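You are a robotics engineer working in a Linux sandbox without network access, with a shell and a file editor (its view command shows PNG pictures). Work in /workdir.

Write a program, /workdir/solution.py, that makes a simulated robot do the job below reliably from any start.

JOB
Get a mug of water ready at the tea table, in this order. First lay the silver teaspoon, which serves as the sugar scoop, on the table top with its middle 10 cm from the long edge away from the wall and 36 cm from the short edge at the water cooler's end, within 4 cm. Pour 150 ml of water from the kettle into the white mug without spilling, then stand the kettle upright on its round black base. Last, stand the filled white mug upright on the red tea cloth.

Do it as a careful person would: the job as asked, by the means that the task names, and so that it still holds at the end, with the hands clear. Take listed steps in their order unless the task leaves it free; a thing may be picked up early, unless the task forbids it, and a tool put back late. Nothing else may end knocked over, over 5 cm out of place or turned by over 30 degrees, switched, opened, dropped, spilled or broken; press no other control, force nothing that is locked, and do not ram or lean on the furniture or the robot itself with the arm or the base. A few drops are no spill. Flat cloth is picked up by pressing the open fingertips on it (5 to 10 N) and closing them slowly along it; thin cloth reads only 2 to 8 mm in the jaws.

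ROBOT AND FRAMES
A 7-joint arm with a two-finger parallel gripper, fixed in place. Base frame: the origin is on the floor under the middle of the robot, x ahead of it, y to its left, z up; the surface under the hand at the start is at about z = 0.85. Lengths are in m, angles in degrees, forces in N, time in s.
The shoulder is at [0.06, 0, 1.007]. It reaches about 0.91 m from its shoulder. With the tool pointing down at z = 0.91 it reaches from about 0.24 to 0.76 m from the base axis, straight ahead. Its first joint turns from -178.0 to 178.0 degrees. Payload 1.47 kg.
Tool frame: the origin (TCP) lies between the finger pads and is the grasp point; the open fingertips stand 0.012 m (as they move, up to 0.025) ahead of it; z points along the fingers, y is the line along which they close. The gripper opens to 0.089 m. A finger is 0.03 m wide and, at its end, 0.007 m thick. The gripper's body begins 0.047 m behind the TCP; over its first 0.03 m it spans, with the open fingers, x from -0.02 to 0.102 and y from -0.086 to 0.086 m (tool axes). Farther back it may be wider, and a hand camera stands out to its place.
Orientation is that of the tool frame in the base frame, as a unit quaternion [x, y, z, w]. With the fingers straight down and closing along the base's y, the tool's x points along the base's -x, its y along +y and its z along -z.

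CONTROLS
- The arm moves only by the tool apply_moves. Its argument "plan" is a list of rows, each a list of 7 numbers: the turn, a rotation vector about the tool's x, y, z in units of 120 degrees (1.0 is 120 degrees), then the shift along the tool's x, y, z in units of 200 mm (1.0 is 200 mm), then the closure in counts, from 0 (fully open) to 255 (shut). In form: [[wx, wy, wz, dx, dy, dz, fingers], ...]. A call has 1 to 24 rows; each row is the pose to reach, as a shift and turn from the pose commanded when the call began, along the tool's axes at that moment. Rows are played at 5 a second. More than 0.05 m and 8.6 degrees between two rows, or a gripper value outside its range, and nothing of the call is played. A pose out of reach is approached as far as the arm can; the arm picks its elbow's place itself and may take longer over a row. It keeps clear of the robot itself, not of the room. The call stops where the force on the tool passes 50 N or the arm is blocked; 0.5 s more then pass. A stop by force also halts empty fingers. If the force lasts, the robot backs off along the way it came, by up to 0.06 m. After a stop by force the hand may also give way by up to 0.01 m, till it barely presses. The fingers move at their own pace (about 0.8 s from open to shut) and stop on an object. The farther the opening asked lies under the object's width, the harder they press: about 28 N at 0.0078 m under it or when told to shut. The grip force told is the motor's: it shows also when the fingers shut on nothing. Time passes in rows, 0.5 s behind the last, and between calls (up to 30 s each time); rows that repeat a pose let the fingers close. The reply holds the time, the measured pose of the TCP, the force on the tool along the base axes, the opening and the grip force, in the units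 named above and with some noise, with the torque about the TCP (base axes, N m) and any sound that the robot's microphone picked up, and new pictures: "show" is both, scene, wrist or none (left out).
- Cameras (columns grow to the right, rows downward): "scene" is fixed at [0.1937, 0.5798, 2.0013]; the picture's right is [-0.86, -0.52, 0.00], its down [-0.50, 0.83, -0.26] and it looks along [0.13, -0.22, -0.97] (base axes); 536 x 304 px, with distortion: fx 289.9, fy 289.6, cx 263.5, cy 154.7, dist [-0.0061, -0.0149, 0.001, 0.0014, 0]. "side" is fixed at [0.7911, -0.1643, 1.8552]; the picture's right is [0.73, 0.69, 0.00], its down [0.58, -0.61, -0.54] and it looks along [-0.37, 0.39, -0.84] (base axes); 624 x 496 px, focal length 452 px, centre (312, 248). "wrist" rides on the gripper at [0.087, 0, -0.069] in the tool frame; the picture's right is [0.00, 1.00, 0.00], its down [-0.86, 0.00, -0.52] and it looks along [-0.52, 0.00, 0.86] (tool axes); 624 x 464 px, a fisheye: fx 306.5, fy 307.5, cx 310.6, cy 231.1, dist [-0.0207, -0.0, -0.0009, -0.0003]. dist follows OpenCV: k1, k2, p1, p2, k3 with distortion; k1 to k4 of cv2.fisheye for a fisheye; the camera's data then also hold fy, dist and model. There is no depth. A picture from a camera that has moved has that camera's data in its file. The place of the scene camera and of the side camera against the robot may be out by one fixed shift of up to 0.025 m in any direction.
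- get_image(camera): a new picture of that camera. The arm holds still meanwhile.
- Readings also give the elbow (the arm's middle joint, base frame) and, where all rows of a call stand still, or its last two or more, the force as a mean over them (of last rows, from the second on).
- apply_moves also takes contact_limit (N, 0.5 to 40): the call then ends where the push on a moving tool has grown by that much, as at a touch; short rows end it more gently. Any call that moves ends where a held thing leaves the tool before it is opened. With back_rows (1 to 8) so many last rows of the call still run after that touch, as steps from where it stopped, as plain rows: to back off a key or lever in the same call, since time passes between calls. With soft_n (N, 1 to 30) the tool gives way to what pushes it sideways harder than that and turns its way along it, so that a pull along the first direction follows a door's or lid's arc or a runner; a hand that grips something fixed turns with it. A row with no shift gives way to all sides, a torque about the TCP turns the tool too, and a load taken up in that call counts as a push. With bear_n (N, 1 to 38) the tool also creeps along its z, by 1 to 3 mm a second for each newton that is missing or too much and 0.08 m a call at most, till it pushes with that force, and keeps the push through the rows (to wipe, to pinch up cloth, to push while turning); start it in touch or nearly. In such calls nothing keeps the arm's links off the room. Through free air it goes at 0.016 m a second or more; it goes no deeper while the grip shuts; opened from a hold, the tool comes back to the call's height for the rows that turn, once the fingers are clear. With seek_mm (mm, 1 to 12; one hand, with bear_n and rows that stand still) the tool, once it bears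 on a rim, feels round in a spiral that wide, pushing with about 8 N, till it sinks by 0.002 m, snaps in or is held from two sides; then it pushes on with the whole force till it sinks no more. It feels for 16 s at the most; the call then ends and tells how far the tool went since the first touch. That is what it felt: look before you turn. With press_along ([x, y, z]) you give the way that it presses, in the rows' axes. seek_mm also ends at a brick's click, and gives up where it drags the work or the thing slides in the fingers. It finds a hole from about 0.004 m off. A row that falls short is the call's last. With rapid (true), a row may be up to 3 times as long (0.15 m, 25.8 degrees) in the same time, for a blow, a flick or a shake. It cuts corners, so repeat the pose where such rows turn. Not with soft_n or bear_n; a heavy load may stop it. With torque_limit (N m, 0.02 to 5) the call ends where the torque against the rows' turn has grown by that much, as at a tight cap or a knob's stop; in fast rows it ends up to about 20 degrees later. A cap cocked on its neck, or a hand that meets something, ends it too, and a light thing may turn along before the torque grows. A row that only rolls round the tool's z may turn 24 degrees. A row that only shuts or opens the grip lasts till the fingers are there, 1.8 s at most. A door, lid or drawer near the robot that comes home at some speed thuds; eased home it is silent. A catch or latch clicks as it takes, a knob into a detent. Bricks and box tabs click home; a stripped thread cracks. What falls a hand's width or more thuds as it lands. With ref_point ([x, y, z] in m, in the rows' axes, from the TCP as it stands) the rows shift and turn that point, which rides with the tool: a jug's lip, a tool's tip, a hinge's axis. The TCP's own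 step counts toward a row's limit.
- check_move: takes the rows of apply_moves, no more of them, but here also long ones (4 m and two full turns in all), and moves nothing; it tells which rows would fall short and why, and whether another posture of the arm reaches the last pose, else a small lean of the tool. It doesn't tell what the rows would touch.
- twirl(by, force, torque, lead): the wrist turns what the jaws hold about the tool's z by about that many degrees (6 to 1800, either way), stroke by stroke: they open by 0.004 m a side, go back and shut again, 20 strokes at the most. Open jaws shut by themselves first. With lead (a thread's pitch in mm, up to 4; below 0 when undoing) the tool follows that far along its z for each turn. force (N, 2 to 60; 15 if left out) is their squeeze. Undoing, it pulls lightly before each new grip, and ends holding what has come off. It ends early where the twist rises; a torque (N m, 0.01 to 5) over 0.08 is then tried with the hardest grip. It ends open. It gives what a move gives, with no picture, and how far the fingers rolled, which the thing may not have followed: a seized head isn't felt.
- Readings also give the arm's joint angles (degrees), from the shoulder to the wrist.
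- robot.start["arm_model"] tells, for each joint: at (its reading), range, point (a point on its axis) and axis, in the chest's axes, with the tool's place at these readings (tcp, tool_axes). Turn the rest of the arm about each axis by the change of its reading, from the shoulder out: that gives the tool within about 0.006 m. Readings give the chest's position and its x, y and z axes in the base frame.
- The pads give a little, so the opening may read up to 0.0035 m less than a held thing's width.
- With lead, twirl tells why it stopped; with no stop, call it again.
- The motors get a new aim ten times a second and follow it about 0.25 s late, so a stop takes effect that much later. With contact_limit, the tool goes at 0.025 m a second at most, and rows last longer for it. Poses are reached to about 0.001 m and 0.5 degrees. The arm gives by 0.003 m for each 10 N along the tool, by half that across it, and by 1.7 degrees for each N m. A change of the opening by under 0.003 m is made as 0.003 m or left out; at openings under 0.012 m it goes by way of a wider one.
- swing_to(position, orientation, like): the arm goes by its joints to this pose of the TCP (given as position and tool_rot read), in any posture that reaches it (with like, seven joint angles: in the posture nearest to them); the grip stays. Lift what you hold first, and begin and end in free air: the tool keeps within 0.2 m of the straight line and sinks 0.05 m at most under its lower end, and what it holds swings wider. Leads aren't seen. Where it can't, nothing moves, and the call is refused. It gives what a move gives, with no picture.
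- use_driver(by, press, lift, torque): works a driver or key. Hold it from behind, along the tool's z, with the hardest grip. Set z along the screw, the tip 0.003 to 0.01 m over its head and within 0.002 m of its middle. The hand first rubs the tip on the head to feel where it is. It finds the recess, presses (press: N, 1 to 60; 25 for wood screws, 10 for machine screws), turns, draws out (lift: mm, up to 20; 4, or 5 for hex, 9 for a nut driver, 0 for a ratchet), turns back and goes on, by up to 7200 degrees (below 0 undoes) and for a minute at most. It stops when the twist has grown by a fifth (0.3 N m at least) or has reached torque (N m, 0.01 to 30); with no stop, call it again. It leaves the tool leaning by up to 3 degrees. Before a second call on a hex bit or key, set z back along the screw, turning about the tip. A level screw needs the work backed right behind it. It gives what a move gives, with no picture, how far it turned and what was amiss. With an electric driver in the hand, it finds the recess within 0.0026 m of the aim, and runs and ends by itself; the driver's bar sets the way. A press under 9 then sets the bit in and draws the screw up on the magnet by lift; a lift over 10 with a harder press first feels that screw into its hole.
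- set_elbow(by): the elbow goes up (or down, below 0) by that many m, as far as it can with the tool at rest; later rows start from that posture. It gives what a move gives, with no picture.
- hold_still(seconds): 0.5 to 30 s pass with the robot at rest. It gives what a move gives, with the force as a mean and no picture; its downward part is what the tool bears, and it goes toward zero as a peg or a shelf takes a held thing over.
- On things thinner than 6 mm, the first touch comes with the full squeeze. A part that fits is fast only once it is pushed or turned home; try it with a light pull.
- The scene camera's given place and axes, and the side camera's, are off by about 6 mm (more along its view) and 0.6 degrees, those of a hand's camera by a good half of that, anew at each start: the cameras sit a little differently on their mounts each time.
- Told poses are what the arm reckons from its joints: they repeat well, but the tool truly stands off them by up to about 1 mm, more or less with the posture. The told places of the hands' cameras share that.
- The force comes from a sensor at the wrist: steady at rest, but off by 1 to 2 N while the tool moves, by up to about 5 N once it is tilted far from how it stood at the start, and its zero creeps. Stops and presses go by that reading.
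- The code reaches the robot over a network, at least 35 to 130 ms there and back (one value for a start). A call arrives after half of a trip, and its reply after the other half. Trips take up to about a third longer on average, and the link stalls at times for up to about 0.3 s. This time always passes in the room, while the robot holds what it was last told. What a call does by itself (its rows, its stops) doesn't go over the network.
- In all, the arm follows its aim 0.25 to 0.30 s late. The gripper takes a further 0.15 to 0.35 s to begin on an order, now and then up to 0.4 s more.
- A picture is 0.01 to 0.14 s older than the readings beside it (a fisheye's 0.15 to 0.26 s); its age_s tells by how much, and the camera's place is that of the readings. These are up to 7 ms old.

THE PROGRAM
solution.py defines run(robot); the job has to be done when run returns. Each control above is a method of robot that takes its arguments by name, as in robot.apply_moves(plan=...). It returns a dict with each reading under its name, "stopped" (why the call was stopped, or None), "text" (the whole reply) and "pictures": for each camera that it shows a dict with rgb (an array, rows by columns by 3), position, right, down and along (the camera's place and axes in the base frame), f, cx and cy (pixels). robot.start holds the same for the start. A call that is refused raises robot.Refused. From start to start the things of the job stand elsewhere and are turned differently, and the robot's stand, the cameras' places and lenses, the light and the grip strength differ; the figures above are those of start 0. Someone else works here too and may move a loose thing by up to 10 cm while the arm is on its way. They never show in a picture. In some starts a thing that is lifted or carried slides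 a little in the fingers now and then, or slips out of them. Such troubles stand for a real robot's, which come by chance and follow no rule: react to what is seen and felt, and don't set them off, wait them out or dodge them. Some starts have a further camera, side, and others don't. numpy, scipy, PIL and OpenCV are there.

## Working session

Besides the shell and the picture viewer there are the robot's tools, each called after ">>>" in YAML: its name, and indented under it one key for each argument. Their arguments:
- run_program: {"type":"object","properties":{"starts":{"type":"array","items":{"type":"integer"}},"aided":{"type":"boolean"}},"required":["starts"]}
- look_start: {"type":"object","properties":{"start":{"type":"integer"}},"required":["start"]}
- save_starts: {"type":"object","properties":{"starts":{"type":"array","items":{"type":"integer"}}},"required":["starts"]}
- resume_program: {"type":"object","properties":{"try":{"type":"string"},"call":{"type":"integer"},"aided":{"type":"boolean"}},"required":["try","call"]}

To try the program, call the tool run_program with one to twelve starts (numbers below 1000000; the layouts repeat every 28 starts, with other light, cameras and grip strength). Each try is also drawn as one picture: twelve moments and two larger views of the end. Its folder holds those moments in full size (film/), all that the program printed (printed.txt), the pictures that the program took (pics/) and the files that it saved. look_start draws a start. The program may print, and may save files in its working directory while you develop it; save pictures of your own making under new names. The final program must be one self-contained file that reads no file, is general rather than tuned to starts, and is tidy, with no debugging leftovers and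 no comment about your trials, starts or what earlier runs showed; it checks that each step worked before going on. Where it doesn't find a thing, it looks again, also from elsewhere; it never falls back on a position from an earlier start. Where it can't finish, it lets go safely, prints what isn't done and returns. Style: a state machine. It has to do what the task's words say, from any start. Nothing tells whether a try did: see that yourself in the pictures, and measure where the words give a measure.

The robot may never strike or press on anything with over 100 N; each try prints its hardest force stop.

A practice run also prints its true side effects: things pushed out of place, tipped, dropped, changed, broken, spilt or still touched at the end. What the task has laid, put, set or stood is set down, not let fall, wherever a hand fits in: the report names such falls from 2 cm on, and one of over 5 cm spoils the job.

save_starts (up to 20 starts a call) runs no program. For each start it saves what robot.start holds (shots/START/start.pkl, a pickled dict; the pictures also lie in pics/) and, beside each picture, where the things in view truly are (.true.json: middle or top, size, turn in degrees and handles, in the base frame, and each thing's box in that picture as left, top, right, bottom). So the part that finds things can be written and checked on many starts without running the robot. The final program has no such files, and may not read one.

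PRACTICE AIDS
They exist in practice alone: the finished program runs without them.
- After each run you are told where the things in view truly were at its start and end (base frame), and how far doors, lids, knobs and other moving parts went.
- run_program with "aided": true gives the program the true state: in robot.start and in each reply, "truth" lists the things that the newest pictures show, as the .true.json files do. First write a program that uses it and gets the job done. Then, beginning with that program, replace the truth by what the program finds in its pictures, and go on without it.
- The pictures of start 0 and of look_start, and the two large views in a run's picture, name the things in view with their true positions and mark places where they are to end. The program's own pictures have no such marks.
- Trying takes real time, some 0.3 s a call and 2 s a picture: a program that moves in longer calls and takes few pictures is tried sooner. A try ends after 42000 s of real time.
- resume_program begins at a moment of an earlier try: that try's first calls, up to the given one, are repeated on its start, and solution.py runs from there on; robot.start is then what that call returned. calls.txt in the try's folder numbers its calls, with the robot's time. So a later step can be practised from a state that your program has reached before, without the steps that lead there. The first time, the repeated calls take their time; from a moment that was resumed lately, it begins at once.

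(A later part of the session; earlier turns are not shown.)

```bash
cd /workdir; cat build.sh; cat src/a_head.py src/w_world.py
```

```text
#!/bin/bash
# build.sh final | dev [extra files]
cd /workdir/src
mode=$1; shift
case $mode in
 final) cat a_head.py w_world.py b_*.py c_plan.py d_arm.py d_eyes.py e_job.py > ../solution.py;;
 dev) cat a_head.py w_world.py b_*.py c_plan.py d_arm.py d_eyes.py e_job.py ../dev/spy.py "${@/#/../dev/}" > ../solution.py;;
 truth) cat a_head.py w_world.py c_plan.py d_arm.py e_job.py ../dev/truth_eyes.py ../dev/spy.py "${@/#/../dev/}" > ../solution.py;;
esac
python3 -m py_compile ../solution.py && wc -l ../solution.py
"""Get a mug of water ready at the tea table.

A state machine lays the teaspoon down, pours 150 ml from the kettle into the white mug, stands
the kettle on its base and stands the mug on the tea cloth.

Things are found by fitting their outlines in the hand camera's pictures. Moves are chosen from
candidates that are checked for reach and for clearance. The kettle is too heavy for a plain pinch
of its handle, so it is taken from the side, with one finger through the loop. The water is
metered by weight.

Units are m, rad, N and s. Points are in the robot's base frame unless said otherwise.
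"""
import copy
import itertools
from collections import Counter, namedtuple
from enum import Enum, auto

import cv2
import numpy as np
from scipy.optimize import least_squares
from scipy.spatial.transform import Rotation, Slerp

DEG = np.pi / 180
UP = np.array([0.0, 0.0, 1.0])

# The job.
SPOON_FROM_FRONT, SPOON_FROM_COOLER = 0.10, 0.36
WATER_ML = 150.0
ML_PER_N = 1000 / 9.81

# The furniture, in the table's frame: x away from the cooler, y toward the wall.
TABLE_Z = 0.85
TABLE_HALF = np.array([0.46, 0.225])
WALL_Y, BOARD_Y, BOARD_Z = 0.244, 0.230, 0.27
COOLER_X, COOLER_Y = -0.50, -0.10

# The things, each in its own frame: the origin under its middle, x toward its handle or bowl.
MUG_R, MUG_H = 0.039, 0.095
JAR_R, JAR_H = 0.055, 0.19
BASE_R, BASE_H, BASE_SEAT = 0.0895, 0.023, 0.016
KETTLE_R, LID_R, LID_H = 0.078, 0.059, 0.199
LIP = np.array([-0.082, 0.0, 0.196])
SPOON_HALF, SPOON_NECK_H, SPOON_SAG = 0.07, 0.009, 0.003

# The hand, in the tool's frame.
FULL_OPENING = 0.089
CAMERA_AT = np.array([0.087, 0.0, -0.069])
CAMERA_TILT = 31.1 * DEG


class Setback(Exception):
    """A step did not work out."""


# ---------------------------------------------------------------------------------------------
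# Geometry
# ---------------------------------------------------------------------------------------------

def unit(v):
    v = np.asarray(v, float)
    return v / (np.linalg.norm(v, axis=-1, keepdims=True) + 1e-12)


def wrap(angle):
    return (angle + np.pi) % (2 * np.pi) - np.pi


def heading(angle):
    """Level unit vectors at these azimuths."""
    return np.stack([np.cos(angle), np.sin(angle), np.zeros_like(angle)], -1)


def ring(radius, z, count):
    return radius * heading(np.arange(count) * 2 * np.pi / count) + z * UP


def turn(vector):
    return Rotation.from_rotvec(vector).as_matrix()


def turn_of(matrix):
    return Rotation.from_matrix(matrix).as_rotvec()


def axes(z, x):
    """The orientation with this z axis and its x axis as near to x as can be."""
    z = unit(z)
    x = unit(np.asarray(x, float) - np.dot(x, z) * z)
    return np.column_stack([x, np.cross(z, x), z])


class Pose:
    """A place p and an orientation R. With @ it acts on another pose or on points."""

    def __init__(self, p=(0, 0, 0), R=None):
        self.p = np.array(p, float)
        self.R = np.eye(3) if R is None else np.array(R, float)

    @classmethod
    def upright(cls, x, y, yaw=0.0, z=TABLE_Z):
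        return cls([x, y, z], turn(UP * yaw))

    def __matmul__(self, other):
        if isinstance(other, Pose):
            return Pose(self.p + self.R @ other.p, self.R @ other.R)
        return np.asarray(other, float) @ self.R.T + self.p

    def inverse(self):
        return Pose(-self.R.T @ self.p, self.R.T)

    def shifted(self, by):
        return Pose(self.p + by, self.R)

    def backed(self, by):
        return self.shifted(-by * self.R[:, 2])

    def at_height(self, z):
        return Pose([self.p[0], self.p[1], z], self.R)

    @property
    def yaw(self):
        return np.arctan2(self.R[1, 0], self.R[0, 0])

    @property
    def tilt(self):
        return np.arccos(np.clip(self.R[2, 2], -1, 1))


def apart(a, b):
    """The level distance between two poses."""
    return np.linalg.norm(a.p[:2] - b.p[:2])


def twist(a, b):
    """The turn about the vertical from pose a to pose b."""
    q = Rotation.from_matrix(b.R @ a.R.T).as_quat()
    return wrap(2 * np.arctan2(q[2], q[3]))


def between(a, b, steps, spin=None):
    """Poses on the straight way from a to b, without a, turning by spin about the vertical."""
    spin = twist(a, b) if spin is None else spin
    part = np.arange(1, steps + 1)[:, None] / steps
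    rest = turn_of(turn(-UP * spin) @ b.R @ a.R.T)
    turns = turn(part * spin * UP) @ turn(part * rest) @ a.R
    return [Pose(p, R) for p, R in zip(a.p + part * (b.p - a.p), turns)]


class World:
    """Where the things are, as last seen. others holds (pose, is a mug) for the bystanders."""

    def __init__(self):
        self.table = self.spoon = self.mug = self.kettle = self.base = self.cloth = None
        self.others = []

    @property
    def spoon_goal(self):
        return self.table @ [SPOON_FROM_COOLER - TABLE_HALF[0], SPOON_FROM_FRONT - TABLE_HALF[1], 0]

    @property
    def spoon_on_mug(self):
        return self.spoon.p[2] > TABLE_Z + MUG_H / 2


    @property
    def seat(self):
        return self.base.p + BASE_SEAT * UP

    @property
    def spoon_laid(self):
        return self.spoon is not None and np.linalg.norm(self.spoon.p - self.spoon_goal) < 0.032

    @property
    def kettle_seated(self):
        return self.kettle is not None and np.linalg.norm(self.kettle.p - self.seat) < 0.012

    @property
    def mug_on_cloth(self):
        return self.mug is not None and apart(self.mug, self.cloth) < 0.048
```

```bash
cd /workdir; cat src/c_plan.py
```

```text
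# ---------------------------------------------------------------------------------------------
# Reach and clearance
# ---------------------------------------------------------------------------------------------

class Kinematics:
    """The arm as a chain of turning joints, worked out for many postures at once."""

    def __init__(self, start):
        model, chest = start["arm_model"], np.array(start["chest position"])
        self.home = np.radians(model["at"])
        self.range = np.radians(model["range"])
        self.range[3, 0] = 25 * DEG
        self.points = np.array(model["point"]) + chest
        self.axes = unit(model["axis"])
        self.cross = np.cross(np.eye(3)[None], self.axes[:, None])
        self.tool = Pose(np.array(model["tcp"]) + chest, np.array(model["tool_axes"]).T)
        self.shoulder = self.points[0]

    def forward(self, q):
        """The tool's places and orientations, and the joints' points and axes."""
        R, p = np.tile(np.eye(3), (len(q), 1, 1)), np.zeros((len(q), 3))
        points, directions = [], []
        for j, angle in enumerate((q - self.home).T[:, :, None, None]):
            points.append(p + R @ self.points[j])
            directions.append(R @ self.axes[j])
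            k = self.cross[j]
            R = R @ (np.eye(3) + np.sin(angle) * k + (1 - np.cos(angle)) * (k @ k))
            p = points[-1] - R @ self.points[j]
        return p + R @ self.tool.p, R @ self.tool.R, np.stack(points, 1), np.stack(directions, 1)

    def solve(self, q, places, turns, rounds, lift=0.0):
        """Postures near q for these tool poses, how far they miss, and their joints' points.

        Like the robot, it moves the joints as little as it can. With lift, the elbow rises.
        """
        for _ in range(rounds):
            p, R, points, directions = self.forward(q)
            error = np.hstack([places - p, 0.3 * turn_of(turns @ R.transpose(0, 2, 1))])
            J_t = np.concatenate([np.cross(directions, p[:, None] - points), 0.3 * directions], 2)
            J = J_t.transpose(0, 2, 1)
            inverse = J_t @ np.linalg.inv(J @ J_t + 2e-4 * np.eye(6))
            ease = (-lift * q * [0, 0, 1, 0, 0, 0, 0])[..., None]
            step = (inverse @ (error[..., None] - J @ ease) + ease)[..., 0]
            q = q + step / np.maximum(1, np.abs(step).max(1, keepdims=True) / 0.4)
            if not lift:
                q = np.clip(q, *self.range.T)
        return q, np.linalg.norm(error, axis=1), points

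    def postures(self, poses):
        """Elbow-up postures for these tool poses."""
        places, turns = np.array([a.p for a in poses]), np.array([a.R for a in poses])
        wrists = places - 0.2 * turns[:, :, 2] - self.shoulder
        q = np.tile(np.radians([0, -5, 0, 105, 0, 70, 0]), (len(poses), 1))
        q[:, 0] = np.arctan2(wrists[:, 1], wrists[:, 0])
        left = Rotation.from_matrix(self.forward(q)[1].transpose(0, 2, 1) @ turns).as_quat()
        q[:, 6] = wrap(2 * np.arctan2(left[:, 2], left[:, 3]))
        q = self.solve(q, places, turns, 24, lift=0.2)[0]
        q[:, 6] = wrap(q[:, 6])
        return q

    def slack(self, q):
        """How far each posture is from a joint's limit and from the stretched arm."""
        return np.minimum(q - self.range[:, 0], self.range[:, 1] - q).min(1)


def fingertip(opening):
    """How far the fingertips stand ahead of the TCP."""
    return 0.025 - 0.013 * (opening / FULL_OPENING) ** 2


def hand_balls(opening):
    """The hand with its camera and the wrist as balls (x, y, z, radius) in the tool's frame."""
    half, tip = opening / 2, fingertip(opening)
    balls = [(*CAMERA_AT, 0.024), (0.068, 0, -0.10, 0.012), (0.048, 0, -0.125, 0.014)]
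    balls += [(0, 0, z, 0.045) for z in (-0.17, -0.21, -0.25)]
    for side in (-1, 1):
        balls += [(x, side * (half + 0.005), tip - back, 0.007)
                  for x in (-0.009, 0.009) for back in (0.007, 0.022, 0.037)]
        balls += [(0, side * (half + 0.022), tip - 0.055, 0.018),
                  (0, side * (0.6 * half + 0.036), -0.062, 0.016)]
        balls += [(0, side * y, z, r) for y, z, r in
                  ((0.026, -0.07, 0.025), (0.022, -0.10, 0.032), (0.014, -0.13, 0.038))]
    return np.array(balls)


def balls_of(points, radius):
    return np.column_stack([points, np.full(len(points), radius)])


def placed(pose, balls):
    return np.column_stack([pose @ balls[:, :3], balls[:, 3]])


KETTLE_HANDLE = balls_of([(x, 0, z) for x, z in (
    (0.07, 0.178), (0.09, 0.177), (0.11, 0.17), (0.119, 0.15), (0.12, 0.13), (0.121, 0.11),
    (0.122, 0.09), (0.123, 0.07), (0.12, 0.05), (0.10, 0.045))], 0.014)
KETTLE_FITTINGS = np.array([
    (-0.072, 0, 0.188, 0.011), (-0.06, 0, 0.172, 0.012), (-0.016, 0, 0.214, 0.014),
    (0.044, -0.076, 0.022, 0.009), (0.055, -0.095, 0.025, 0.016)])
KETTLE_SHELL = np.vstack([KETTLE_HANDLE, KETTLE_FITTINGS] + [
    balls_of(ring(r, z, count), 0) for r, z, count in
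    ((0.04, 0, 6), (KETTLE_R, 0, 20), (0.076, 0.05, 14), (0.071, 0.10, 14), (0.065, 0.15, 14),
     (0.06, 0.204, 12))])
MUG_HANDLE = np.array([(0.052, 0, 0.076, 0.01), (0.066, 0, 0.056, 0.013), (0.052, 0, 0.034, 0.01)])
MUG_SHELL = np.vstack([MUG_HANDLE] + [balls_of(ring(MUG_R, z, 14), 0) for z in (0, 0.05, MUG_H)])
SPOON_SHELL = np.array([(x, 0, 0.008, 0.006) for x in np.arange(-0.066, 0.02, 0.014)]
                       + [(0.038, 0, 0.008, 0.014), (0.056, 0, 0.01, 0.014)])
NO_LOAD = np.zeros((0, 4))


class Obstacles:
    """The room and the things in it. The parts named in without are left out."""

    def __init__(self, world, without=()):
        self.to_table = world.table.inverse()
        self.top = "table" not in without
        self.wall = WALL_Y
        if world.base is not None:
            self.wall = max(WALL_Y, (self.to_table @ world.base.p)[1] + BASE_R)
        self.cones, balls = [], [NO_LOAD]
        shapes = {"kettle": (KETTLE_R + 0.002, LID_R + 0.002, 0.206, KETTLE_FITTINGS),
                  "mug": (MUG_R, MUG_R, MUG_H, MUG_HANDLE),
                  "base": (BASE_R, BASE_R, BASE_H, NO_LOAD)}
        for name, (foot, head, height, extras) in shapes.items():
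            pose = getattr(world, name)
            if pose is not None and name not in without:
                self.cones.append((pose.p, foot, head, height))
                balls.append(placed(pose, extras))
        for pose, is_mug in world.others:
            radius, height = (MUG_R, MUG_H) if is_mug else (JAR_R, JAR_H)
            self.cones.append((pose.p, radius, radius, height))
            balls.append(placed(pose, MUG_HANDLE if is_mug else NO_LOAD))
        if world.kettle is not None and "kettle" not in without:
            balls.append(placed(world.kettle, KETTLE_HANDLE))
        if world.spoon is not None and "spoon" not in without:
            balls.append(placed(world.spoon, SPOON_SHELL))
        self.balls = np.vstack(balls)

    def clearance(self, centres, radii):
        """The least gap between balls (..., n, 3) and the obstacles."""
        x, y, z = np.moveaxis(self.to_table @ centres, -1, 0)
        gap = np.min([self.wall - y, corner_gap(BOARD_Y - y, BOARD_Z - z),
                      corner_gap(x - COOLER_X, COOLER_Y - y)], 0)
        if self.top:
            gap = np.minimum(gap, 2 * corner_gap(z, -TABLE_HALF[1] - y) - radii)
        for foot_at, foot, head, height in self.cones:
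            dx, dy, dz = np.moveaxis(centres - foot_at, -1, 0)
            radius = foot + (head - foot) * np.clip(dz / height, 0, 1)
            gap = np.minimum(gap, corner_gap(np.hypot(dx, dy) - radius, dz - height))
        square = (centres ** 2).sum(-1)
        for ball in self.balls:
            away = np.sqrt(np.abs(square - 2 * centres @ ball[:3] + ball[:3] @ ball[:3]))
            gap = np.minimum(gap, away - ball[3])
        return (gap - radii).min(-1)


def corner_gap(a, b):
    """The signed distance to the region where both a and b are below zero."""
    return np.where((a > 0) & (b > 0), np.hypot(a, b), np.maximum(a, b))


# ---------------------------------------------------------------------------------------------
# Choosing moves
# ---------------------------------------------------------------------------------------------

SPOON_OPENING, LOOP_OPENING, PINCH_OPENING = 0.028, 0.046, 0.05
LOW_CARRY, HIGH_CARRY = 0.04, 0.13
LOOP_APPROACH = 0.075
LIP_BEHIND, LIP_ABOVE = 0.020, 0.018
STEEPEST_POUR = 92 * DEG
LEAST_ROOM = 0.008

Choice = namedtuple("Choice", "merit room posture plan")
NO_CHOICE = Choice(-np.inf, -np.inf, None, None)


def best_of(rooms, costs, postures, plans, enough=0.035):
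    """The plan with most room, less its cost. Room beyond enough earns nothing."""
    merits = np.where(rooms > LEAST_ROOM, np.minimum(rooms, enough) - costs, -np.inf)
    i = int(np.argmax(merits))
    return Choice(merits[i], rooms[i], postures[i], plans[i]) if merits[i] > -np.inf else NO_CHOICE


def loop_grip(side, slope):
    """The tool in the kettle's frame when it takes the handle's bar from one side."""
    R = axes([0, -side * np.cos(slope), -np.sin(slope)], UP)
    return Pose([0.119, 0, 0.138], turn([0, -3 * DEG, 0]) @ R)


def down_grip(at, lean, way):
    """A grip from above, closing along y, leaning toward x, with the camera at x times way."""
    return Pose(at, axes([-np.sin(lean), 0, -np.cos(lean)], [way, 0, 0]))


class Pouring(namedtuple("Pouring", "mug yaw carry")):
    """A way to pour: with the kettle's handle toward yaw and its foot at first carry high."""

    def pose(self, tilt):
        """The kettle at this tilt, with its lip as low over the mug as its foot allows."""
        R = turn(UP * self.yaw) @ turn([0, -tilt, 0])
        foot = np.interp(tilt, [20 * DEG, 65 * DEG], [self.carry, 0.03])
        height = max(MUG_H + LIP_ABOVE, LIP[2] * np.cos(tilt) + foot)
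        behind = np.interp(tilt, [0, 40 * DEG], [0.075, LIP_BEHIND])
        return Pose(self.mug.p + behind * heading(self.yaw) + height * UP - R @ LIP, R)

    def path(self, first, last, steps=10):
        return [self.pose(tilt) for tilt in np.linspace(first, last, steps + 1)]


def carrying(start, end, spin, height, bow):
    """An upright thing's way at this height from above start to above end, bowed sideways."""
    first, last = start.at_height(TABLE_Z + height), end.at_height(TABLE_Z + height)
    aside = np.cross(UP, unit(last.p - first.p))
    return [first] + [a.shifted(bow * np.sin(np.pi * (i + 1) / 14) * aside)
                      for i, a in enumerate(between(first, last, 14, spin))]


class Planner:
    def __init__(self, kinematics, world):
        self.kin, self.world = kinematics, world

    def rate(self, paths, opening, obstacles, posture=None, load=NO_LOAD):
        """For tool paths of equal length: the room that each leaves, and its last posture.

        A path that comes near the end of the arm's reach counts as leaving little room.
        """
        places = np.array([[a.p for a in path] for path in paths])
        turns = np.array([[a.R for a in path] for path in paths])
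        q = (self.kin.postures([path[0] for path in paths]) if posture is None
             else np.broadcast_to(posture, (len(paths), 7)))
        balls = np.vstack([hand_balls(opening), load])
        radii = np.r_[balls[:, 3], 0.055, 0.055, 0.06]
        rooms = np.full(len(paths), np.inf)
        for p, R in zip(places.swapaxes(0, 1), turns.swapaxes(0, 1)):
            q, miss, joints = self.kin.solve(q, p, R, 5)
            wrist, elbow = joints[:, 5:6], joints[:, 3:4]
            forearm = wrist + np.array([0, 0.3, 0.6])[:, None] * (elbow - wrist)
            centres = np.hstack([p[:, None] + balls[:, :3] @ R.transpose(0, 2, 1), forearm])
            own = np.linalg.norm((centres[:, :-3] - self.kin.shoulder)[..., :2], axis=-1).min(1)
            rooms = np.min([rooms, obstacles.clearance(centres, radii), own - 0.14,
                            np.where(miss < 0.003, 0.009 + 0.03 * self.kin.slack(q), -1)], 0)
        return rooms, q

    def way_to(self, start, posture, goal, opening, obstacles, load=NO_LOAD):
        """A free path of the tool to goal: straight if that leaves room, else over a high point."""
        end = self.kin.postures([goal])[0]
        inward = unit((self.kin.shoulder - (start.p + goal.p) / 2) * [1, 1, 0])
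        paths, costs = [], []
        for level, pull, extra in itertools.product((None, 0.22, 0.30, 0.38), (0, 0.1), (0, 1)):
            spin = twist(start, goal)
            spin -= extra * np.copysign(2 * np.pi, spin)
            ends = [a if level is None else a.at_height(max(a.p[2], TABLE_Z + level))
                    for a in (start, goal)]
            across = [a.shifted(pull * inward * np.sin(np.pi * (i + 1) / 20))
                      for i, a in enumerate(between(*ends, 20, spin))]
            paths.append(between(start, ends[0], 4) + across + between(ends[1], goal, 4))
            costs.append(0.01 * (level or 0) + 0.02 * pull + 0.001 * abs(spin))
        rooms, q = self.rate(paths, opening, obstacles, posture, load)
        costs = np.array(costs) + 0.1 * (np.abs(q[:, 6] - end[6]) > np.pi)
        return best_of(rooms, costs, q, paths, enough=0.03)

    def view(self, target, distances, slopes, azimuths, posture, count=1):
        """Tool poses from which the hand camera looks at target, the handiest first."""
        poses, costs = [], []
        for (i, distance), (j, slope), azimuth in itertools.product(
                enumerate(distances), enumerate(slopes), azimuths):
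            ahead, pitch = heading(azimuth), slope - CAMERA_TILT
            R = axes(ahead * np.cos(pitch) - UP * np.sin(pitch), ahead + UP)
            along = ahead * np.cos(slope) - UP * np.sin(slope)
            poses.append(Pose(target - distance * along - R @ CAMERA_AT, R))
            costs.append(0.004 * (i + j))
        rooms, q = self.rate([[a] for a in poses], FULL_OPENING, Obstacles(self.world))
        merits = np.minimum(rooms, 0.05) - costs - 0.003 * np.abs(q - posture).max(1)
        return [poses[i] for i in np.argsort(-merits) if rooms[i] > 0.02][:count]

    def spoon_place(self, grip, world=None):
        """Where and how turned to lay the spoon, held with this grip. The plan is its pose."""
        world = world or self.world
        offsets = np.vstack([[0, 0, 0], ring(0.011, 0, 6), ring(0.022, 0, 10)])
        places = [Pose(world.spoon_goal + offset, turn(UP * yaw))
                  for offset in offsets for yaw in np.arange(-180, 180, 15) * DEG]
        paths = [[(a @ grip).shifted(UP * h) for h in (0.12, 0.06, 0)] for a in places]
        load = placed(grip.inverse(), SPOON_SHELL)
        rooms, q = self.rate(paths, SPOON_OPENING, Obstacles(world, ("spoon", "table")), None, load)
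        costs = [0.6 * np.linalg.norm(a.p - world.spoon_goal)
                 + 0.002 * abs(wrap(a.yaw - world.spoon.yaw)) for a in places]
        return best_of(rooms, np.array(costs), q, places, enough=0.025)

    def spoon_grip(self, world=None):
        """How to take the spoon so that it can be laid down. The plan is the grip."""
        world, best = world or self.world, NO_CHOICE
        obstacles = Obstacles(world, ("spoon", "table", "mug") if world.spoon_on_mug
                              else ("spoon", "table"))
        for lean, way in itertools.product(np.array([0, 14, -14]) * DEG, (-1, 1)):
            tips = Pose([0, 0, 0.0005 + 0.015 * abs(np.sin(lean))], down_grip(UP, lean, way).R)
            grip = tips.backed(fingertip(0))
            path = [(world.spoon @ grip).backed(d) for d in (0.09, 0.04, 0)]
            (room,), _ = self.rate([path], SPOON_OPENING, obstacles)
            if room > LEAST_ROOM:
                place = self.spoon_place(grip, world)
                merit = min(place.merit, room) - 0.02 * abs(lean) - 0.001 * way
                if merit > best.merit:
                    best = Choice(merit, min(room, place.room), None, grip)
                if best.merit > 0.02:
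                    break
        return best

    def pour(self, kettle, grip, posture, world=None):
        """From which side to pour with the kettle. The plan is (a Pouring, the kettle's way)."""
        world = world or self.world
        plans, paths, costs = [], [], []
        for spin, height in itertools.product(np.arange(-195, 196, 15) * DEG,
                                              (LOW_CARRY, HIGH_CARRY)):
            pouring = Pouring(world.mug, kettle.yaw + spin, height)
            way = carrying(kettle, pouring.pose(0), spin, height, 0)
            tilting = pouring.path(0, STEEPEST_POUR)
            plans.append((pouring, way))
            paths.append([a @ grip for a in way + tilting + tilting[-3::-2]])
            costs.append(0.003 * abs(spin) + 0.12 * height)
        rooms, q = self.rate(paths, 0.024, Obstacles(world, ("kettle", "mug")), posture,
                             placed(grip.inverse(), KETTLE_SHELL))
        feet = np.array([[a @ KETTLE_SHELL[:, :3] for a in way] for _, way in plans])
        past_mug = Obstacles(world, ("kettle",)).clearance(feet, KETTLE_SHELL[:, 3]).min(1)
        return best_of(np.minimum(rooms, past_mug), np.array(costs), q, plans, enough=0.03)

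    def seat(self, kettle, grip, posture, spot, world=None):
        """How to carry the kettle to above this spot and leave it there. The plan is its way."""
        world = world or self.world
        plans, paths, costs = [], [], []
        for spin, height, bow in itertools.product(np.arange(-210, 211, 15) * DEG,
                                                   (LOW_CARRY, HIGH_CARRY), (0, 0.05, -0.05)):
            seated = Pose(spot, turn(UP * (kettle.yaw + spin)))
            plans.append(carrying(kettle, seated, spin, height, bow))
            paths.append([a @ grip for a in plans[-1] + [seated]])
            costs.append(0.003 * abs(spin) + 0.08 * height + 0.04 * abs(bow))
        obstacles = Obstacles(world, ("kettle", "base", "table"))
        rooms, q = self.rate(paths, LOOP_OPENING, obstacles, posture,
                             placed(grip.inverse(), KETTLE_SHELL))
        leave, _ = self.rate([[path[-1].backed(LOOP_APPROACH)] for path in paths],
                             LOOP_OPENING, obstacles, q)
        return best_of(np.minimum(rooms, leave), np.array(costs), q, plans, enough=0.03)

    def kettle_grip(self, to_pour, world=None):
        """How to take the kettle so that it can pour and reach its base. The plan is the grip."""
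        world, best = world or self.world, NO_CHOICE
        for slope, side in itertools.product(np.array([30, 38]) * DEG, (1, -1)):
            if slope > 31 * DEG and best.room > 0.015:
                break
            grip = loop_grip(side, slope)
            taken = world.kettle @ grip
            path = [taken.backed(LOOP_APPROACH), taken, taken.shifted(UP * LOW_CARRY)]
            (room,), (q,) = self.rate([path], LOOP_OPENING, Obstacles(world, ("kettle",)))
            stages, kettle = [best_of(np.array([room]), 0, [q], [grip])], world.kettle
            if to_pour and stages[-1].plan is not None:
                stages.append(self.pour(kettle, grip, q, world))
                kettle = stages[-1].plan and stages[-1].plan[1][-1]
            if stages[-1].plan is not None:
                stages.append(self.seat(kettle, grip, stages[-1].posture, world.seat, world))
            merits = [stage.merit for stage in stages]
            merit = min(merits) + np.mean(merits)
            if merit > best.merit:
                best = Choice(merit, min(stage.room for stage in stages), q, grip)
        return best

    def kettle_shift(self, spoon_to_lay):
        """How to slide the kettle, by the top of its handle, to where the job can be done.

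        The plan is (the grip, the kettle's path).
        """
        world, start, best = self.world, self.world.kettle, NO_CHOICE
        things = Obstacles(world, ("kettle", "table"))
        steps = np.arange(-0.15, 0.151, 0.03)
        moves = sorted(itertools.product(steps, steps, np.arange(-180, 181, 30) * DEG),
                       key=lambda m: np.hypot(m[0], m[1]) + 0.04 * abs(m[2]))
        least = min(0.01, things.clearance(start @ KETTLE_SHELL[:, :3], KETTLE_SHELL[:, 3]) - 0.001)
        grips = [down_grip([0.104, 0, 0.188], lean * DEG, way)
                 for lean, way in ((15, -1), (3, -1), (0, 1), (-20, 1), (-41, 1))]
        tried = []
        for dx, dy, spin in moves[1:]:
            end = Pose(start.p + world.table.R @ [dx, dy, 0], turn(UP * (start.yaw + spin)))
            if (np.any(np.abs((world.table.inverse() @ end.p)[:2]) > TABLE_HALF - KETTLE_R - 0.02)
                    or any(apart(end, a) < 0.05 and abs(wrap(end.yaw - a.yaw)) < 0.1 for a in tried)):
                continue
            gap = things.clearance(end @ KETTLE_SHELL[:, :3], KETTLE_SHELL[:, 3])
            crowding = np.linalg.norm(end @ KETTLE_SHELL[:, :3] - world.spoon_goal, axis=1).min()
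            if gap < 0.025 or (spoon_to_lay and crowding < 0.085):
                continue
            halfway = Pose(end.p, start.R)
            for way in (between(start, end, 12, spin),
                        between(start, halfway, 4) + between(halfway, end, 8, spin)):
                shells = np.array([a @ KETTLE_SHELL[:, :3] for a in way])
                if things.clearance(shells, KETTLE_SHELL[:, 3]).min() > least:
                    break
            else:
                continue
            tried.append(end)
            paths = [[(start @ g).backed(0.07)] + [a @ g for a in [start] + way]
                     + [(end @ g).backed(0.07)] for g in grips]
            rooms, q = self.rate(paths, PINCH_OPENING, things)
            pinch = best_of(rooms + 0.006, 0.001 * np.arange(len(grips)), q, grips)
            if pinch.plan is None:
                continue
            after = copy.copy(world)
            after.kettle = end
            room = pinch.room
            if spoon_to_lay:
                spoon = self.spoon_grip(after)
                if spoon.plan is None:
                    continue
                room = min(room, spoon.room)
                after.spoon = self.spoon_place(spoon.plan, after).plan
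            room = min(room, self.kettle_grip(True, after).room)
            if room > max(best.room, LEAST_ROOM):
                best = Choice(room, room, None, (pinch.plan, way))
            if best.room > 0.016 or (best.plan is not None and len(tried) > 15):
                break
        return best

    def mug_grip(self):
        """How to take the mug round its body and carry it to the cloth. The plan is the grip."""
        world = self.world
        angles = np.array([0, 20, -20, 40, -40, 180, 160, -160, 140, -140]) * DEG
        grips = [Pose(R=turn(UP * a)) @ down_grip(UP * (MUG_H - 0.022), 0, -1) for a in angles]
        paths = [[(world.mug @ g).backed(d) for d in (0.1, 0.05, 0)] for g in grips]
        rooms, q = self.rate(paths, FULL_OPENING, Obstacles(world, ("mug",)))
        rooms = np.minimum(rooms, [self.mug_place(g).room for g in grips])
        return best_of(rooms, 0.01 * np.abs(np.sin(angles)) + 0.002 * np.abs(q[:, 6]), q, grips)

    def mug_place(self, grip):
        """How turned to stand the held mug on the cloth. The plan is its pose."""
        world = self.world
        spins = np.arange(-90, 91, 15) * DEG
        places = [Pose(world.cloth.p + offset, turn(UP * (world.mug.yaw + spin)))
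                  for offset in np.vstack([[0, 0, 0], ring(0.025, 0, 6)]) for spin in spins]
        rooms, q = self.rate([[(a @ grip).backed(d) for d in (0.08, 0)] for a in places],
                             FULL_OPENING, Obstacles(world, ("mug", "table")), None,
                             placed(grip.inverse(), MUG_SHELL))
        costs = [0.5 * apart(a, world.cloth) + 0.004 * abs(wrap(a.yaw - world.mug.yaw))
                 for a in places]
        return best_of(rooms, np.array(costs), q, places, enough=0.025)
```

```bash
cd /workdir; cat src/d_arm.py src/e_job.py
```

```text
# ---------------------------------------------------------------------------------------------
# The arm
# ---------------------------------------------------------------------------------------------

Pace = namedtuple("Pace", "speed spin")
BRISK, GENTLE, SLOW = Pace(0.15, 26 * DEG), Pace(0.08, 16 * DEG), Pace(0.025, 6 * DEG)
ROW_TIME, MOST_ROWS = 0.2, 24


def pose_in(reply):
    return Pose(reply["position"], Rotation.from_quat(reply["tool_rot"]).as_matrix())


class Arm:
    """Turns tool paths into the robot's rows, and keeps the newest readings."""

    def __init__(self, robot):
        self.robot, self.reply = robot, robot.start
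        self.aim = self.pose
        self.opening = self.reply["opening"]

    @property
    def pose(self):
        return pose_in(self.reply)

    @property
    def posture(self):
        return np.radians(self.reply["joint angles"])

    @property
    def width(self):
        return self.reply["opening"]

    def play(self, poses, **options):
        """One call with a row for each pose. Tells why it stopped, if it did."""
        closure = int(np.clip(round(255 * (1 - self.opening / FULL_OPENING)), 0, 255))
        steps = [self.aim.inverse() @ pose for pose in poses]
        plan = [[*(turn_of(a.R) / (120 * DEG)).tolist(), *(a.p / 0.2).tolist(), closure]
                for a in steps]
        self.reply = self.robot.apply_moves(plan=plan, **options)
        miss = poses[-1].inverse() @ self.pose
        strayed = np.linalg.norm(miss.p) > 0.006 or np.linalg.norm(turn_of(miss.R)) > 4 * DEG
        self.aim = self.pose if self.reply["stopped"] else poses[-1]
        return self.reply["stopped"] or ("the tool is off its way" if strayed else None)

    def travel(self, path, pace, **options):
        """Follows a path, easing in and out of each call. Tells why it stopped, if it did."""
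        poses, times = [self.aim], [0.0]
        for pose in path:
            step = poses[-1].inverse() @ pose
            need = max(np.linalg.norm(step.p) / pace.speed,
                       np.linalg.norm(turn_of(step.R)) / pace.spin)
            poses.append(pose)
            times.append(times[-1] + need + 1e-4)
        calls = int(np.ceil(times[-1] / (ROW_TIME * (MOST_ROWS - 1))))
        rows = max(2, int(np.ceil(times[-1] / calls / ROW_TIME)))
        part = np.append(np.arange(1, rows + 1) / rows, 1)
        turns = Slerp(times, Rotation.from_matrix([a.R for a in poses]))
        for call in range(calls):
            at = np.minimum((call + part ** 2 * (3 - 2 * part)) / calls, 1) * times[-1]
            places = np.array([np.interp(at, times, x) for x in zip(*(a.p for a in poses))]).T
            stop = self.play([Pose(*a) for a in zip(places, turns(at).as_matrix())], **options)
            if stop:
                return stop
        return None

    def move(self, path, pace=BRISK, **options):
        stop = self.travel(path, pace, **options)
        if stop:
            raise Setback(f"a move was cut short ({stop})")

    def feel(self, goal, force, speed=0.012):
        """Creeps toward goal. True if the push on the tool grew by force on the way."""
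        rows = np.linalg.norm(goal.p - self.aim.p) / (speed * ROW_TIME)
        steps = between(self.aim, goal, max(1, int(np.ceil(rows))))
        return any(self.play(steps[i:i + MOST_ROWS], contact_limit=force)
                   for i in range(0, len(steps), MOST_ROWS))

    def set_opening(self, opening):
        if abs(opening - self.opening) > 0.001:
            self.opening = opening
            self.play([self.aim] * 6)

    def raise_elbow(self):
        self.reply = self.robot.set_elbow(by=0.2)

    def weigh(self, seconds):
        """The downward load on the tool. Its zero creeps, so only quick differences count."""
        self.reply = self.robot.hold_still(seconds=seconds)
        return -self.reply["mean force"][2]

    def picture(self, camera):
        return self.robot.get_image(camera=camera)["pictures"][camera]


# ---------------------------------------------------------------------------------------------
# The job
# ---------------------------------------------------------------------------------------------

class State(Enum):
    SURVEY = auto()
    MAKE_ROOM = auto()
    TAKE_SPOON = auto()
    LAY_SPOON = auto()
    TAKE_KETTLE = auto()
    POUR = auto()
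    SEAT_KETTLE = auto()
    TAKE_MUG = auto()
    SET_MUG = auto()
    RECOVER = auto()
    GIVE_UP = auto()
    DONE = auto()


MOST_VISITS = {State.SURVEY: 24, State.RECOVER: 12}
WIDTHS = {"spoon": (0.003, 0.016), "kettle": (0.016, 0.032), "mug": (0.068, 0.084)}
RELEASES = {"spoon": SPOON_OPENING, "kettle": LOOP_OPENING, "mug": FULL_OPENING}


class Job:
    """One method for each state. Each does its step, checks it and names the next state."""

    def __init__(self, robot):
        self.arm, self.world = Arm(robot), World()
        self.eyes = Eyes(self.arm, self.world)
        self.planner = Planner(Kinematics(robot.start), self.world)
        self.visits = Counter()
        self.held = self.grip = self.pouring = None
        self.poured = self.kettle_weight = self.empty_hand = 0.0

    def run(self):
        state = State.SURVEY
        while state is not State.DONE:
            self.visits[state] += 1
            if self.visits[state] > MOST_VISITS.get(state, 6):
                state = State.GIVE_UP
            try:
                state = getattr(self, state.name.lower())()
            except (Setback, self.arm.robot.Refused) as trouble:
                print(f"{state.name}: {trouble}")
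                state = State.RECOVER

    def to_do(self):
        """The parts of the job that are still open, in their order, with their first states."""
        world = self.world
        parts = (("the teaspoon is not laid at its place", State.TAKE_SPOON, world.spoon_laid),
                 ("the water is not poured", State.TAKE_KETTLE, self.filled),
                 ("the kettle is not on its base", State.TAKE_KETTLE, world.kettle_seated),
                 ("the mug is not on the tea cloth", State.TAKE_MUG, world.mug_on_cloth))
        return [(words, state) for words, state, done in parts if not done]

    @property
    def filled(self):
        return self.poured > WATER_ML - 8

    # Moves that the states share.

    def go_to(self, goal, without=(), load=NO_LOAD, pace=BRISK):
        arm = self.arm
        way = self.planner.way_to(arm.aim, arm.posture, goal, arm.width,
                                  Obstacles(self.world, without), load)
        if way.plan is None:
            raise Setback("there is no free way")
        arm.move(way.plan, pace)

    def take(self, name, grip, approach, without):
        """Goes to a thing, looks at it again from near by, and closes the fingers on it."""
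        arm, world = self.arm, self.world
        arm.set_opening(RELEASES[name])
        self.go_to((getattr(world, name) @ grip).backed(approach), without)
        arm.raise_elbow()
        self.eyes.look_closely(name)
        taken = getattr(world, name) @ grip
        arm.move([taken.backed(approach)], GENTLE)
        if arm.feel(taken, 5, 0.024):
            arm.move([taken.backed(approach)], GENTLE)
            raise Setback(f"the hand met something on its way to the {name}")
        self.empty_hand = arm.weigh(1.5) if name != "spoon" else 0
        arm.set_opening(0)
        self.held, self.grip = name, getattr(world, name).inverse() @ arm.pose
        self.check_grip()

    def check_grip(self):
        least, most = WIDTHS[self.held]
        if not least < self.arm.width < most:
            raise Setback(f"the {self.held} is not in the fingers")

    def carry(self, path, pace=GENTLE):
        """Moves the held thing along a path of its own poses."""
        self.arm.move([pose @ self.grip for pose in path], pace)
        self.check_grip()

    @property
    def carried(self):
        return self.arm.aim @ self.grip.inverse()

    def set_down(self, place, force):
        """Lowers the held thing till it is borne, lets go and draws the hand out."""
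        arm = self.arm
        self.carry([place.shifted(UP * 0.012)], SLOW)
        if not arm.feel((place @ self.grip).shifted(UP * -0.012), force):
            raise Setback(f"nothing bears the {self.held}")
        setattr(self.world, self.held, self.carried.at_height(place.p[2]))
        self.let_go()

    def let_go(self):
        arm = self.arm
        arm.set_opening(RELEASES[self.held])
        back = LOOP_APPROACH if self.held == "kettle" else 0.09
        self.held = self.pouring = None
        arm.move([arm.aim.backed(back)], GENTLE)

    # The states.

    def survey(self):
        world, arm = self.world, self.arm
        if world.table is None:
            self.eyes.find_table()
        cameras = []
        near_end = np.copysign(0.25, (world.table.inverse() @ arm.aim.p)[0])
        for x in (near_end, 0, -near_end):
            views = self.planner.view(world.table @ [x, -0.1, 0], (0.52, 0.48, 0.44),
                                      np.array([80, 74]) * DEG,
                                      [world.table.yaw + 90 * DEG - 1.2 * x], arm.posture)
            if views:
                self.go_to(views[0])
                arm.set_opening(FULL_OPENING)
                cameras.append(self.eyes.look())
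        self.eyes.find_things(cameras)
        open_parts = self.to_do()
        if not open_parts:
            print(f"Done, with about {self.poured:.0f} ml of water in the mug.")
        return open_parts[0][1] if open_parts else State.DONE

    def make_room(self):
        world, arm = self.world, self.arm
        shift = self.planner.kettle_shift(not world.spoon_laid)
        if shift.plan is None:
            raise Setback("there is no room to work")
        grip, way = shift.plan
        self.take("kettle", grip, 0.07, ())
        self.carry(way, SLOW)
        world.kettle = way[-1]
        self.let_go()
        return State.SURVEY

    def take_spoon(self):
        grip = self.planner.spoon_grip().plan
        if grip is None:
            return State.MAKE_ROOM
        self.take("spoon", grip, 0.09, ())
        self.carry([self.carried.shifted(UP * 0.035)])
        return State.LAY_SPOON

    def lay_spoon(self):
        place = self.planner.spoon_place(self.grip).plan
        if place is None:
            raise Setback("there is no room for the spoon")
        above = place.at_height(max(self.carried.p[2], TABLE_Z + 0.03))
        self.go_to(above @ self.grip, ("spoon",), placed(self.grip.inverse(), SPOON_SHELL), GENTLE)
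        self.carry([place.shifted(UP * 0.03)])
        self.set_down(place, 2)
        return State.SURVEY

    def take_kettle(self):
        arm = self.arm
        grip = self.planner.kettle_grip(not self.filled).plan
        if grip is None:
            return State.MAKE_ROOM
        self.take("kettle", grip, LOOP_APPROACH, ())
        self.eyes.learn_grip(self.grip)
        self.carry([self.carried.shifted(UP * 0.025)], SLOW)
        self.kettle_weight = arm.weigh(2) - self.empty_hand
        if self.kettle_weight < 4:
            raise Setback("the kettle did not come up")
        self.grip = self.eyes.kettle_grip(self.grip)
        return State.SEAT_KETTLE if self.filled else State.POUR

    def pour(self):
        arm = self.arm
        choice = self.planner.pour(self.world.kettle, self.grip, arm.posture)
        if choice.plan is None:
            raise Setback("there is no room to pour")
        pouring, way = choice.plan
        self.carry(way)
        self.eyes.look_at_mug()
        self.pouring = pouring
        print('kettle weight', self.kettle_weight)
        onset = (77 - (self.kettle_weight - 12.5) * ML_PER_N / 26) * DEG
        dry = onset - 4 * DEG
        for first, last in ((0, 45 * DEG), (45 * DEG, dry)):
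            self.grip = self.eyes.kettle_grip(self.grip)
            self.carry(pouring.path(first, last))
        self.grip = self.eyes.kettle_grip(self.grip)
        self.carry([pouring.pose(dry)], SLOW)
        self.meter(dry)
        self.carry(pouring.path(dry, 0))
        self.pouring = None
        self.grip = self.eyes.kettle_grip(self.grip)
        return State.SEAT_KETTLE

    def meter(self, dry):
        arm, pouring = self.arm, self.pouring
        full, tilt, poured, then = arm.weigh(2), dry, 0.0, arm.reply["time"]
        flow = 0.0
        while tilt < STEEPEST_POUR:
            coming = poured + 2.5 * flow
            tilt += np.clip((WATER_ML + 6 - coming) / 26, 0, 1.0) * DEG
            arm.play([pouring.pose(tilt) @ self.grip])
            now = (full - arm.weigh(0.5)) * ML_PER_N
            flow, poured, then = (now - poured) / (arm.reply["time"] - then), now, arm.reply["time"]
            print(f"t {then:.1f} tilt {tilt / DEG:.1f} poured {poured:.1f} flow {flow:.1f}")
            if poured + 0.8 * flow > WATER_ML:
                break
        arm.play([a @ self.grip for a in pouring.path(tilt, dry, 5)[1:]])
        for _ in range(3):
            self.poured = (full - arm.weigh(2)) * ML_PER_N
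            print("poured", self.poured)

    def seat_kettle(self):
        self.eyes.look_at_base()
        self.stand_kettle(self.world.seat)
        return State.SURVEY

    def stand_kettle(self, spot):
        way = self.planner.seat(self.carried, self.grip, self.arm.posture, spot).plan
        if way is None:
            raise Setback("there is no way to stand the kettle down")
        self.carry(way)
        place = way[-1].at_height(spot[2])
        self.carry([place.shifted(UP * 0.025)])
        self.grip = self.eyes.kettle_grip(self.grip)
        self.set_down(place, 0.7 * (self.kettle_weight - self.poured / ML_PER_N))

    def take_mug(self):
        grip = self.planner.mug_grip().plan
        if grip is None:
            raise Setback("there is no room to take the mug")
        self.take("mug", grip, 0.1, ())
        self.carry([self.carried.shifted(UP * 0.018)], SLOW)
        print("mug weight", self.arm.weigh(2) - self.empty_hand)
        return State.SET_MUG

    def set_mug(self):
        place = self.planner.mug_place(self.grip).plan
        if place is None:
            raise Setback("there is no room on the cloth")
        self.go_to(place.shifted(UP * 0.018) @ self.grip, ("mug", "table"),
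                   placed(self.grip.inverse(), MUG_SHELL), GENTLE)
        self.eyes.look_at_cloth()
        self.set_down(place, 3)
        return State.SURVEY

    def recover(self):
        arm = self.arm
        if self.held and WIDTHS[self.held][0] < arm.width:
            if self.pouring:
                self.carry(self.pouring.path(self.carried.tilt, 0))
            if self.held == "kettle":
                self.stand_kettle(self.world.kettle.p)
            else:
                arm.feel(arm.aim.shifted(UP * -0.15), 3)
        if self.held:
            self.let_go()
        return State.SURVEY

    def give_up(self):
        for words, _ in self.to_do():
            print(f"Not done: {words}.")
        return State.DONE


def run(robot):
    Job(robot).run()
```

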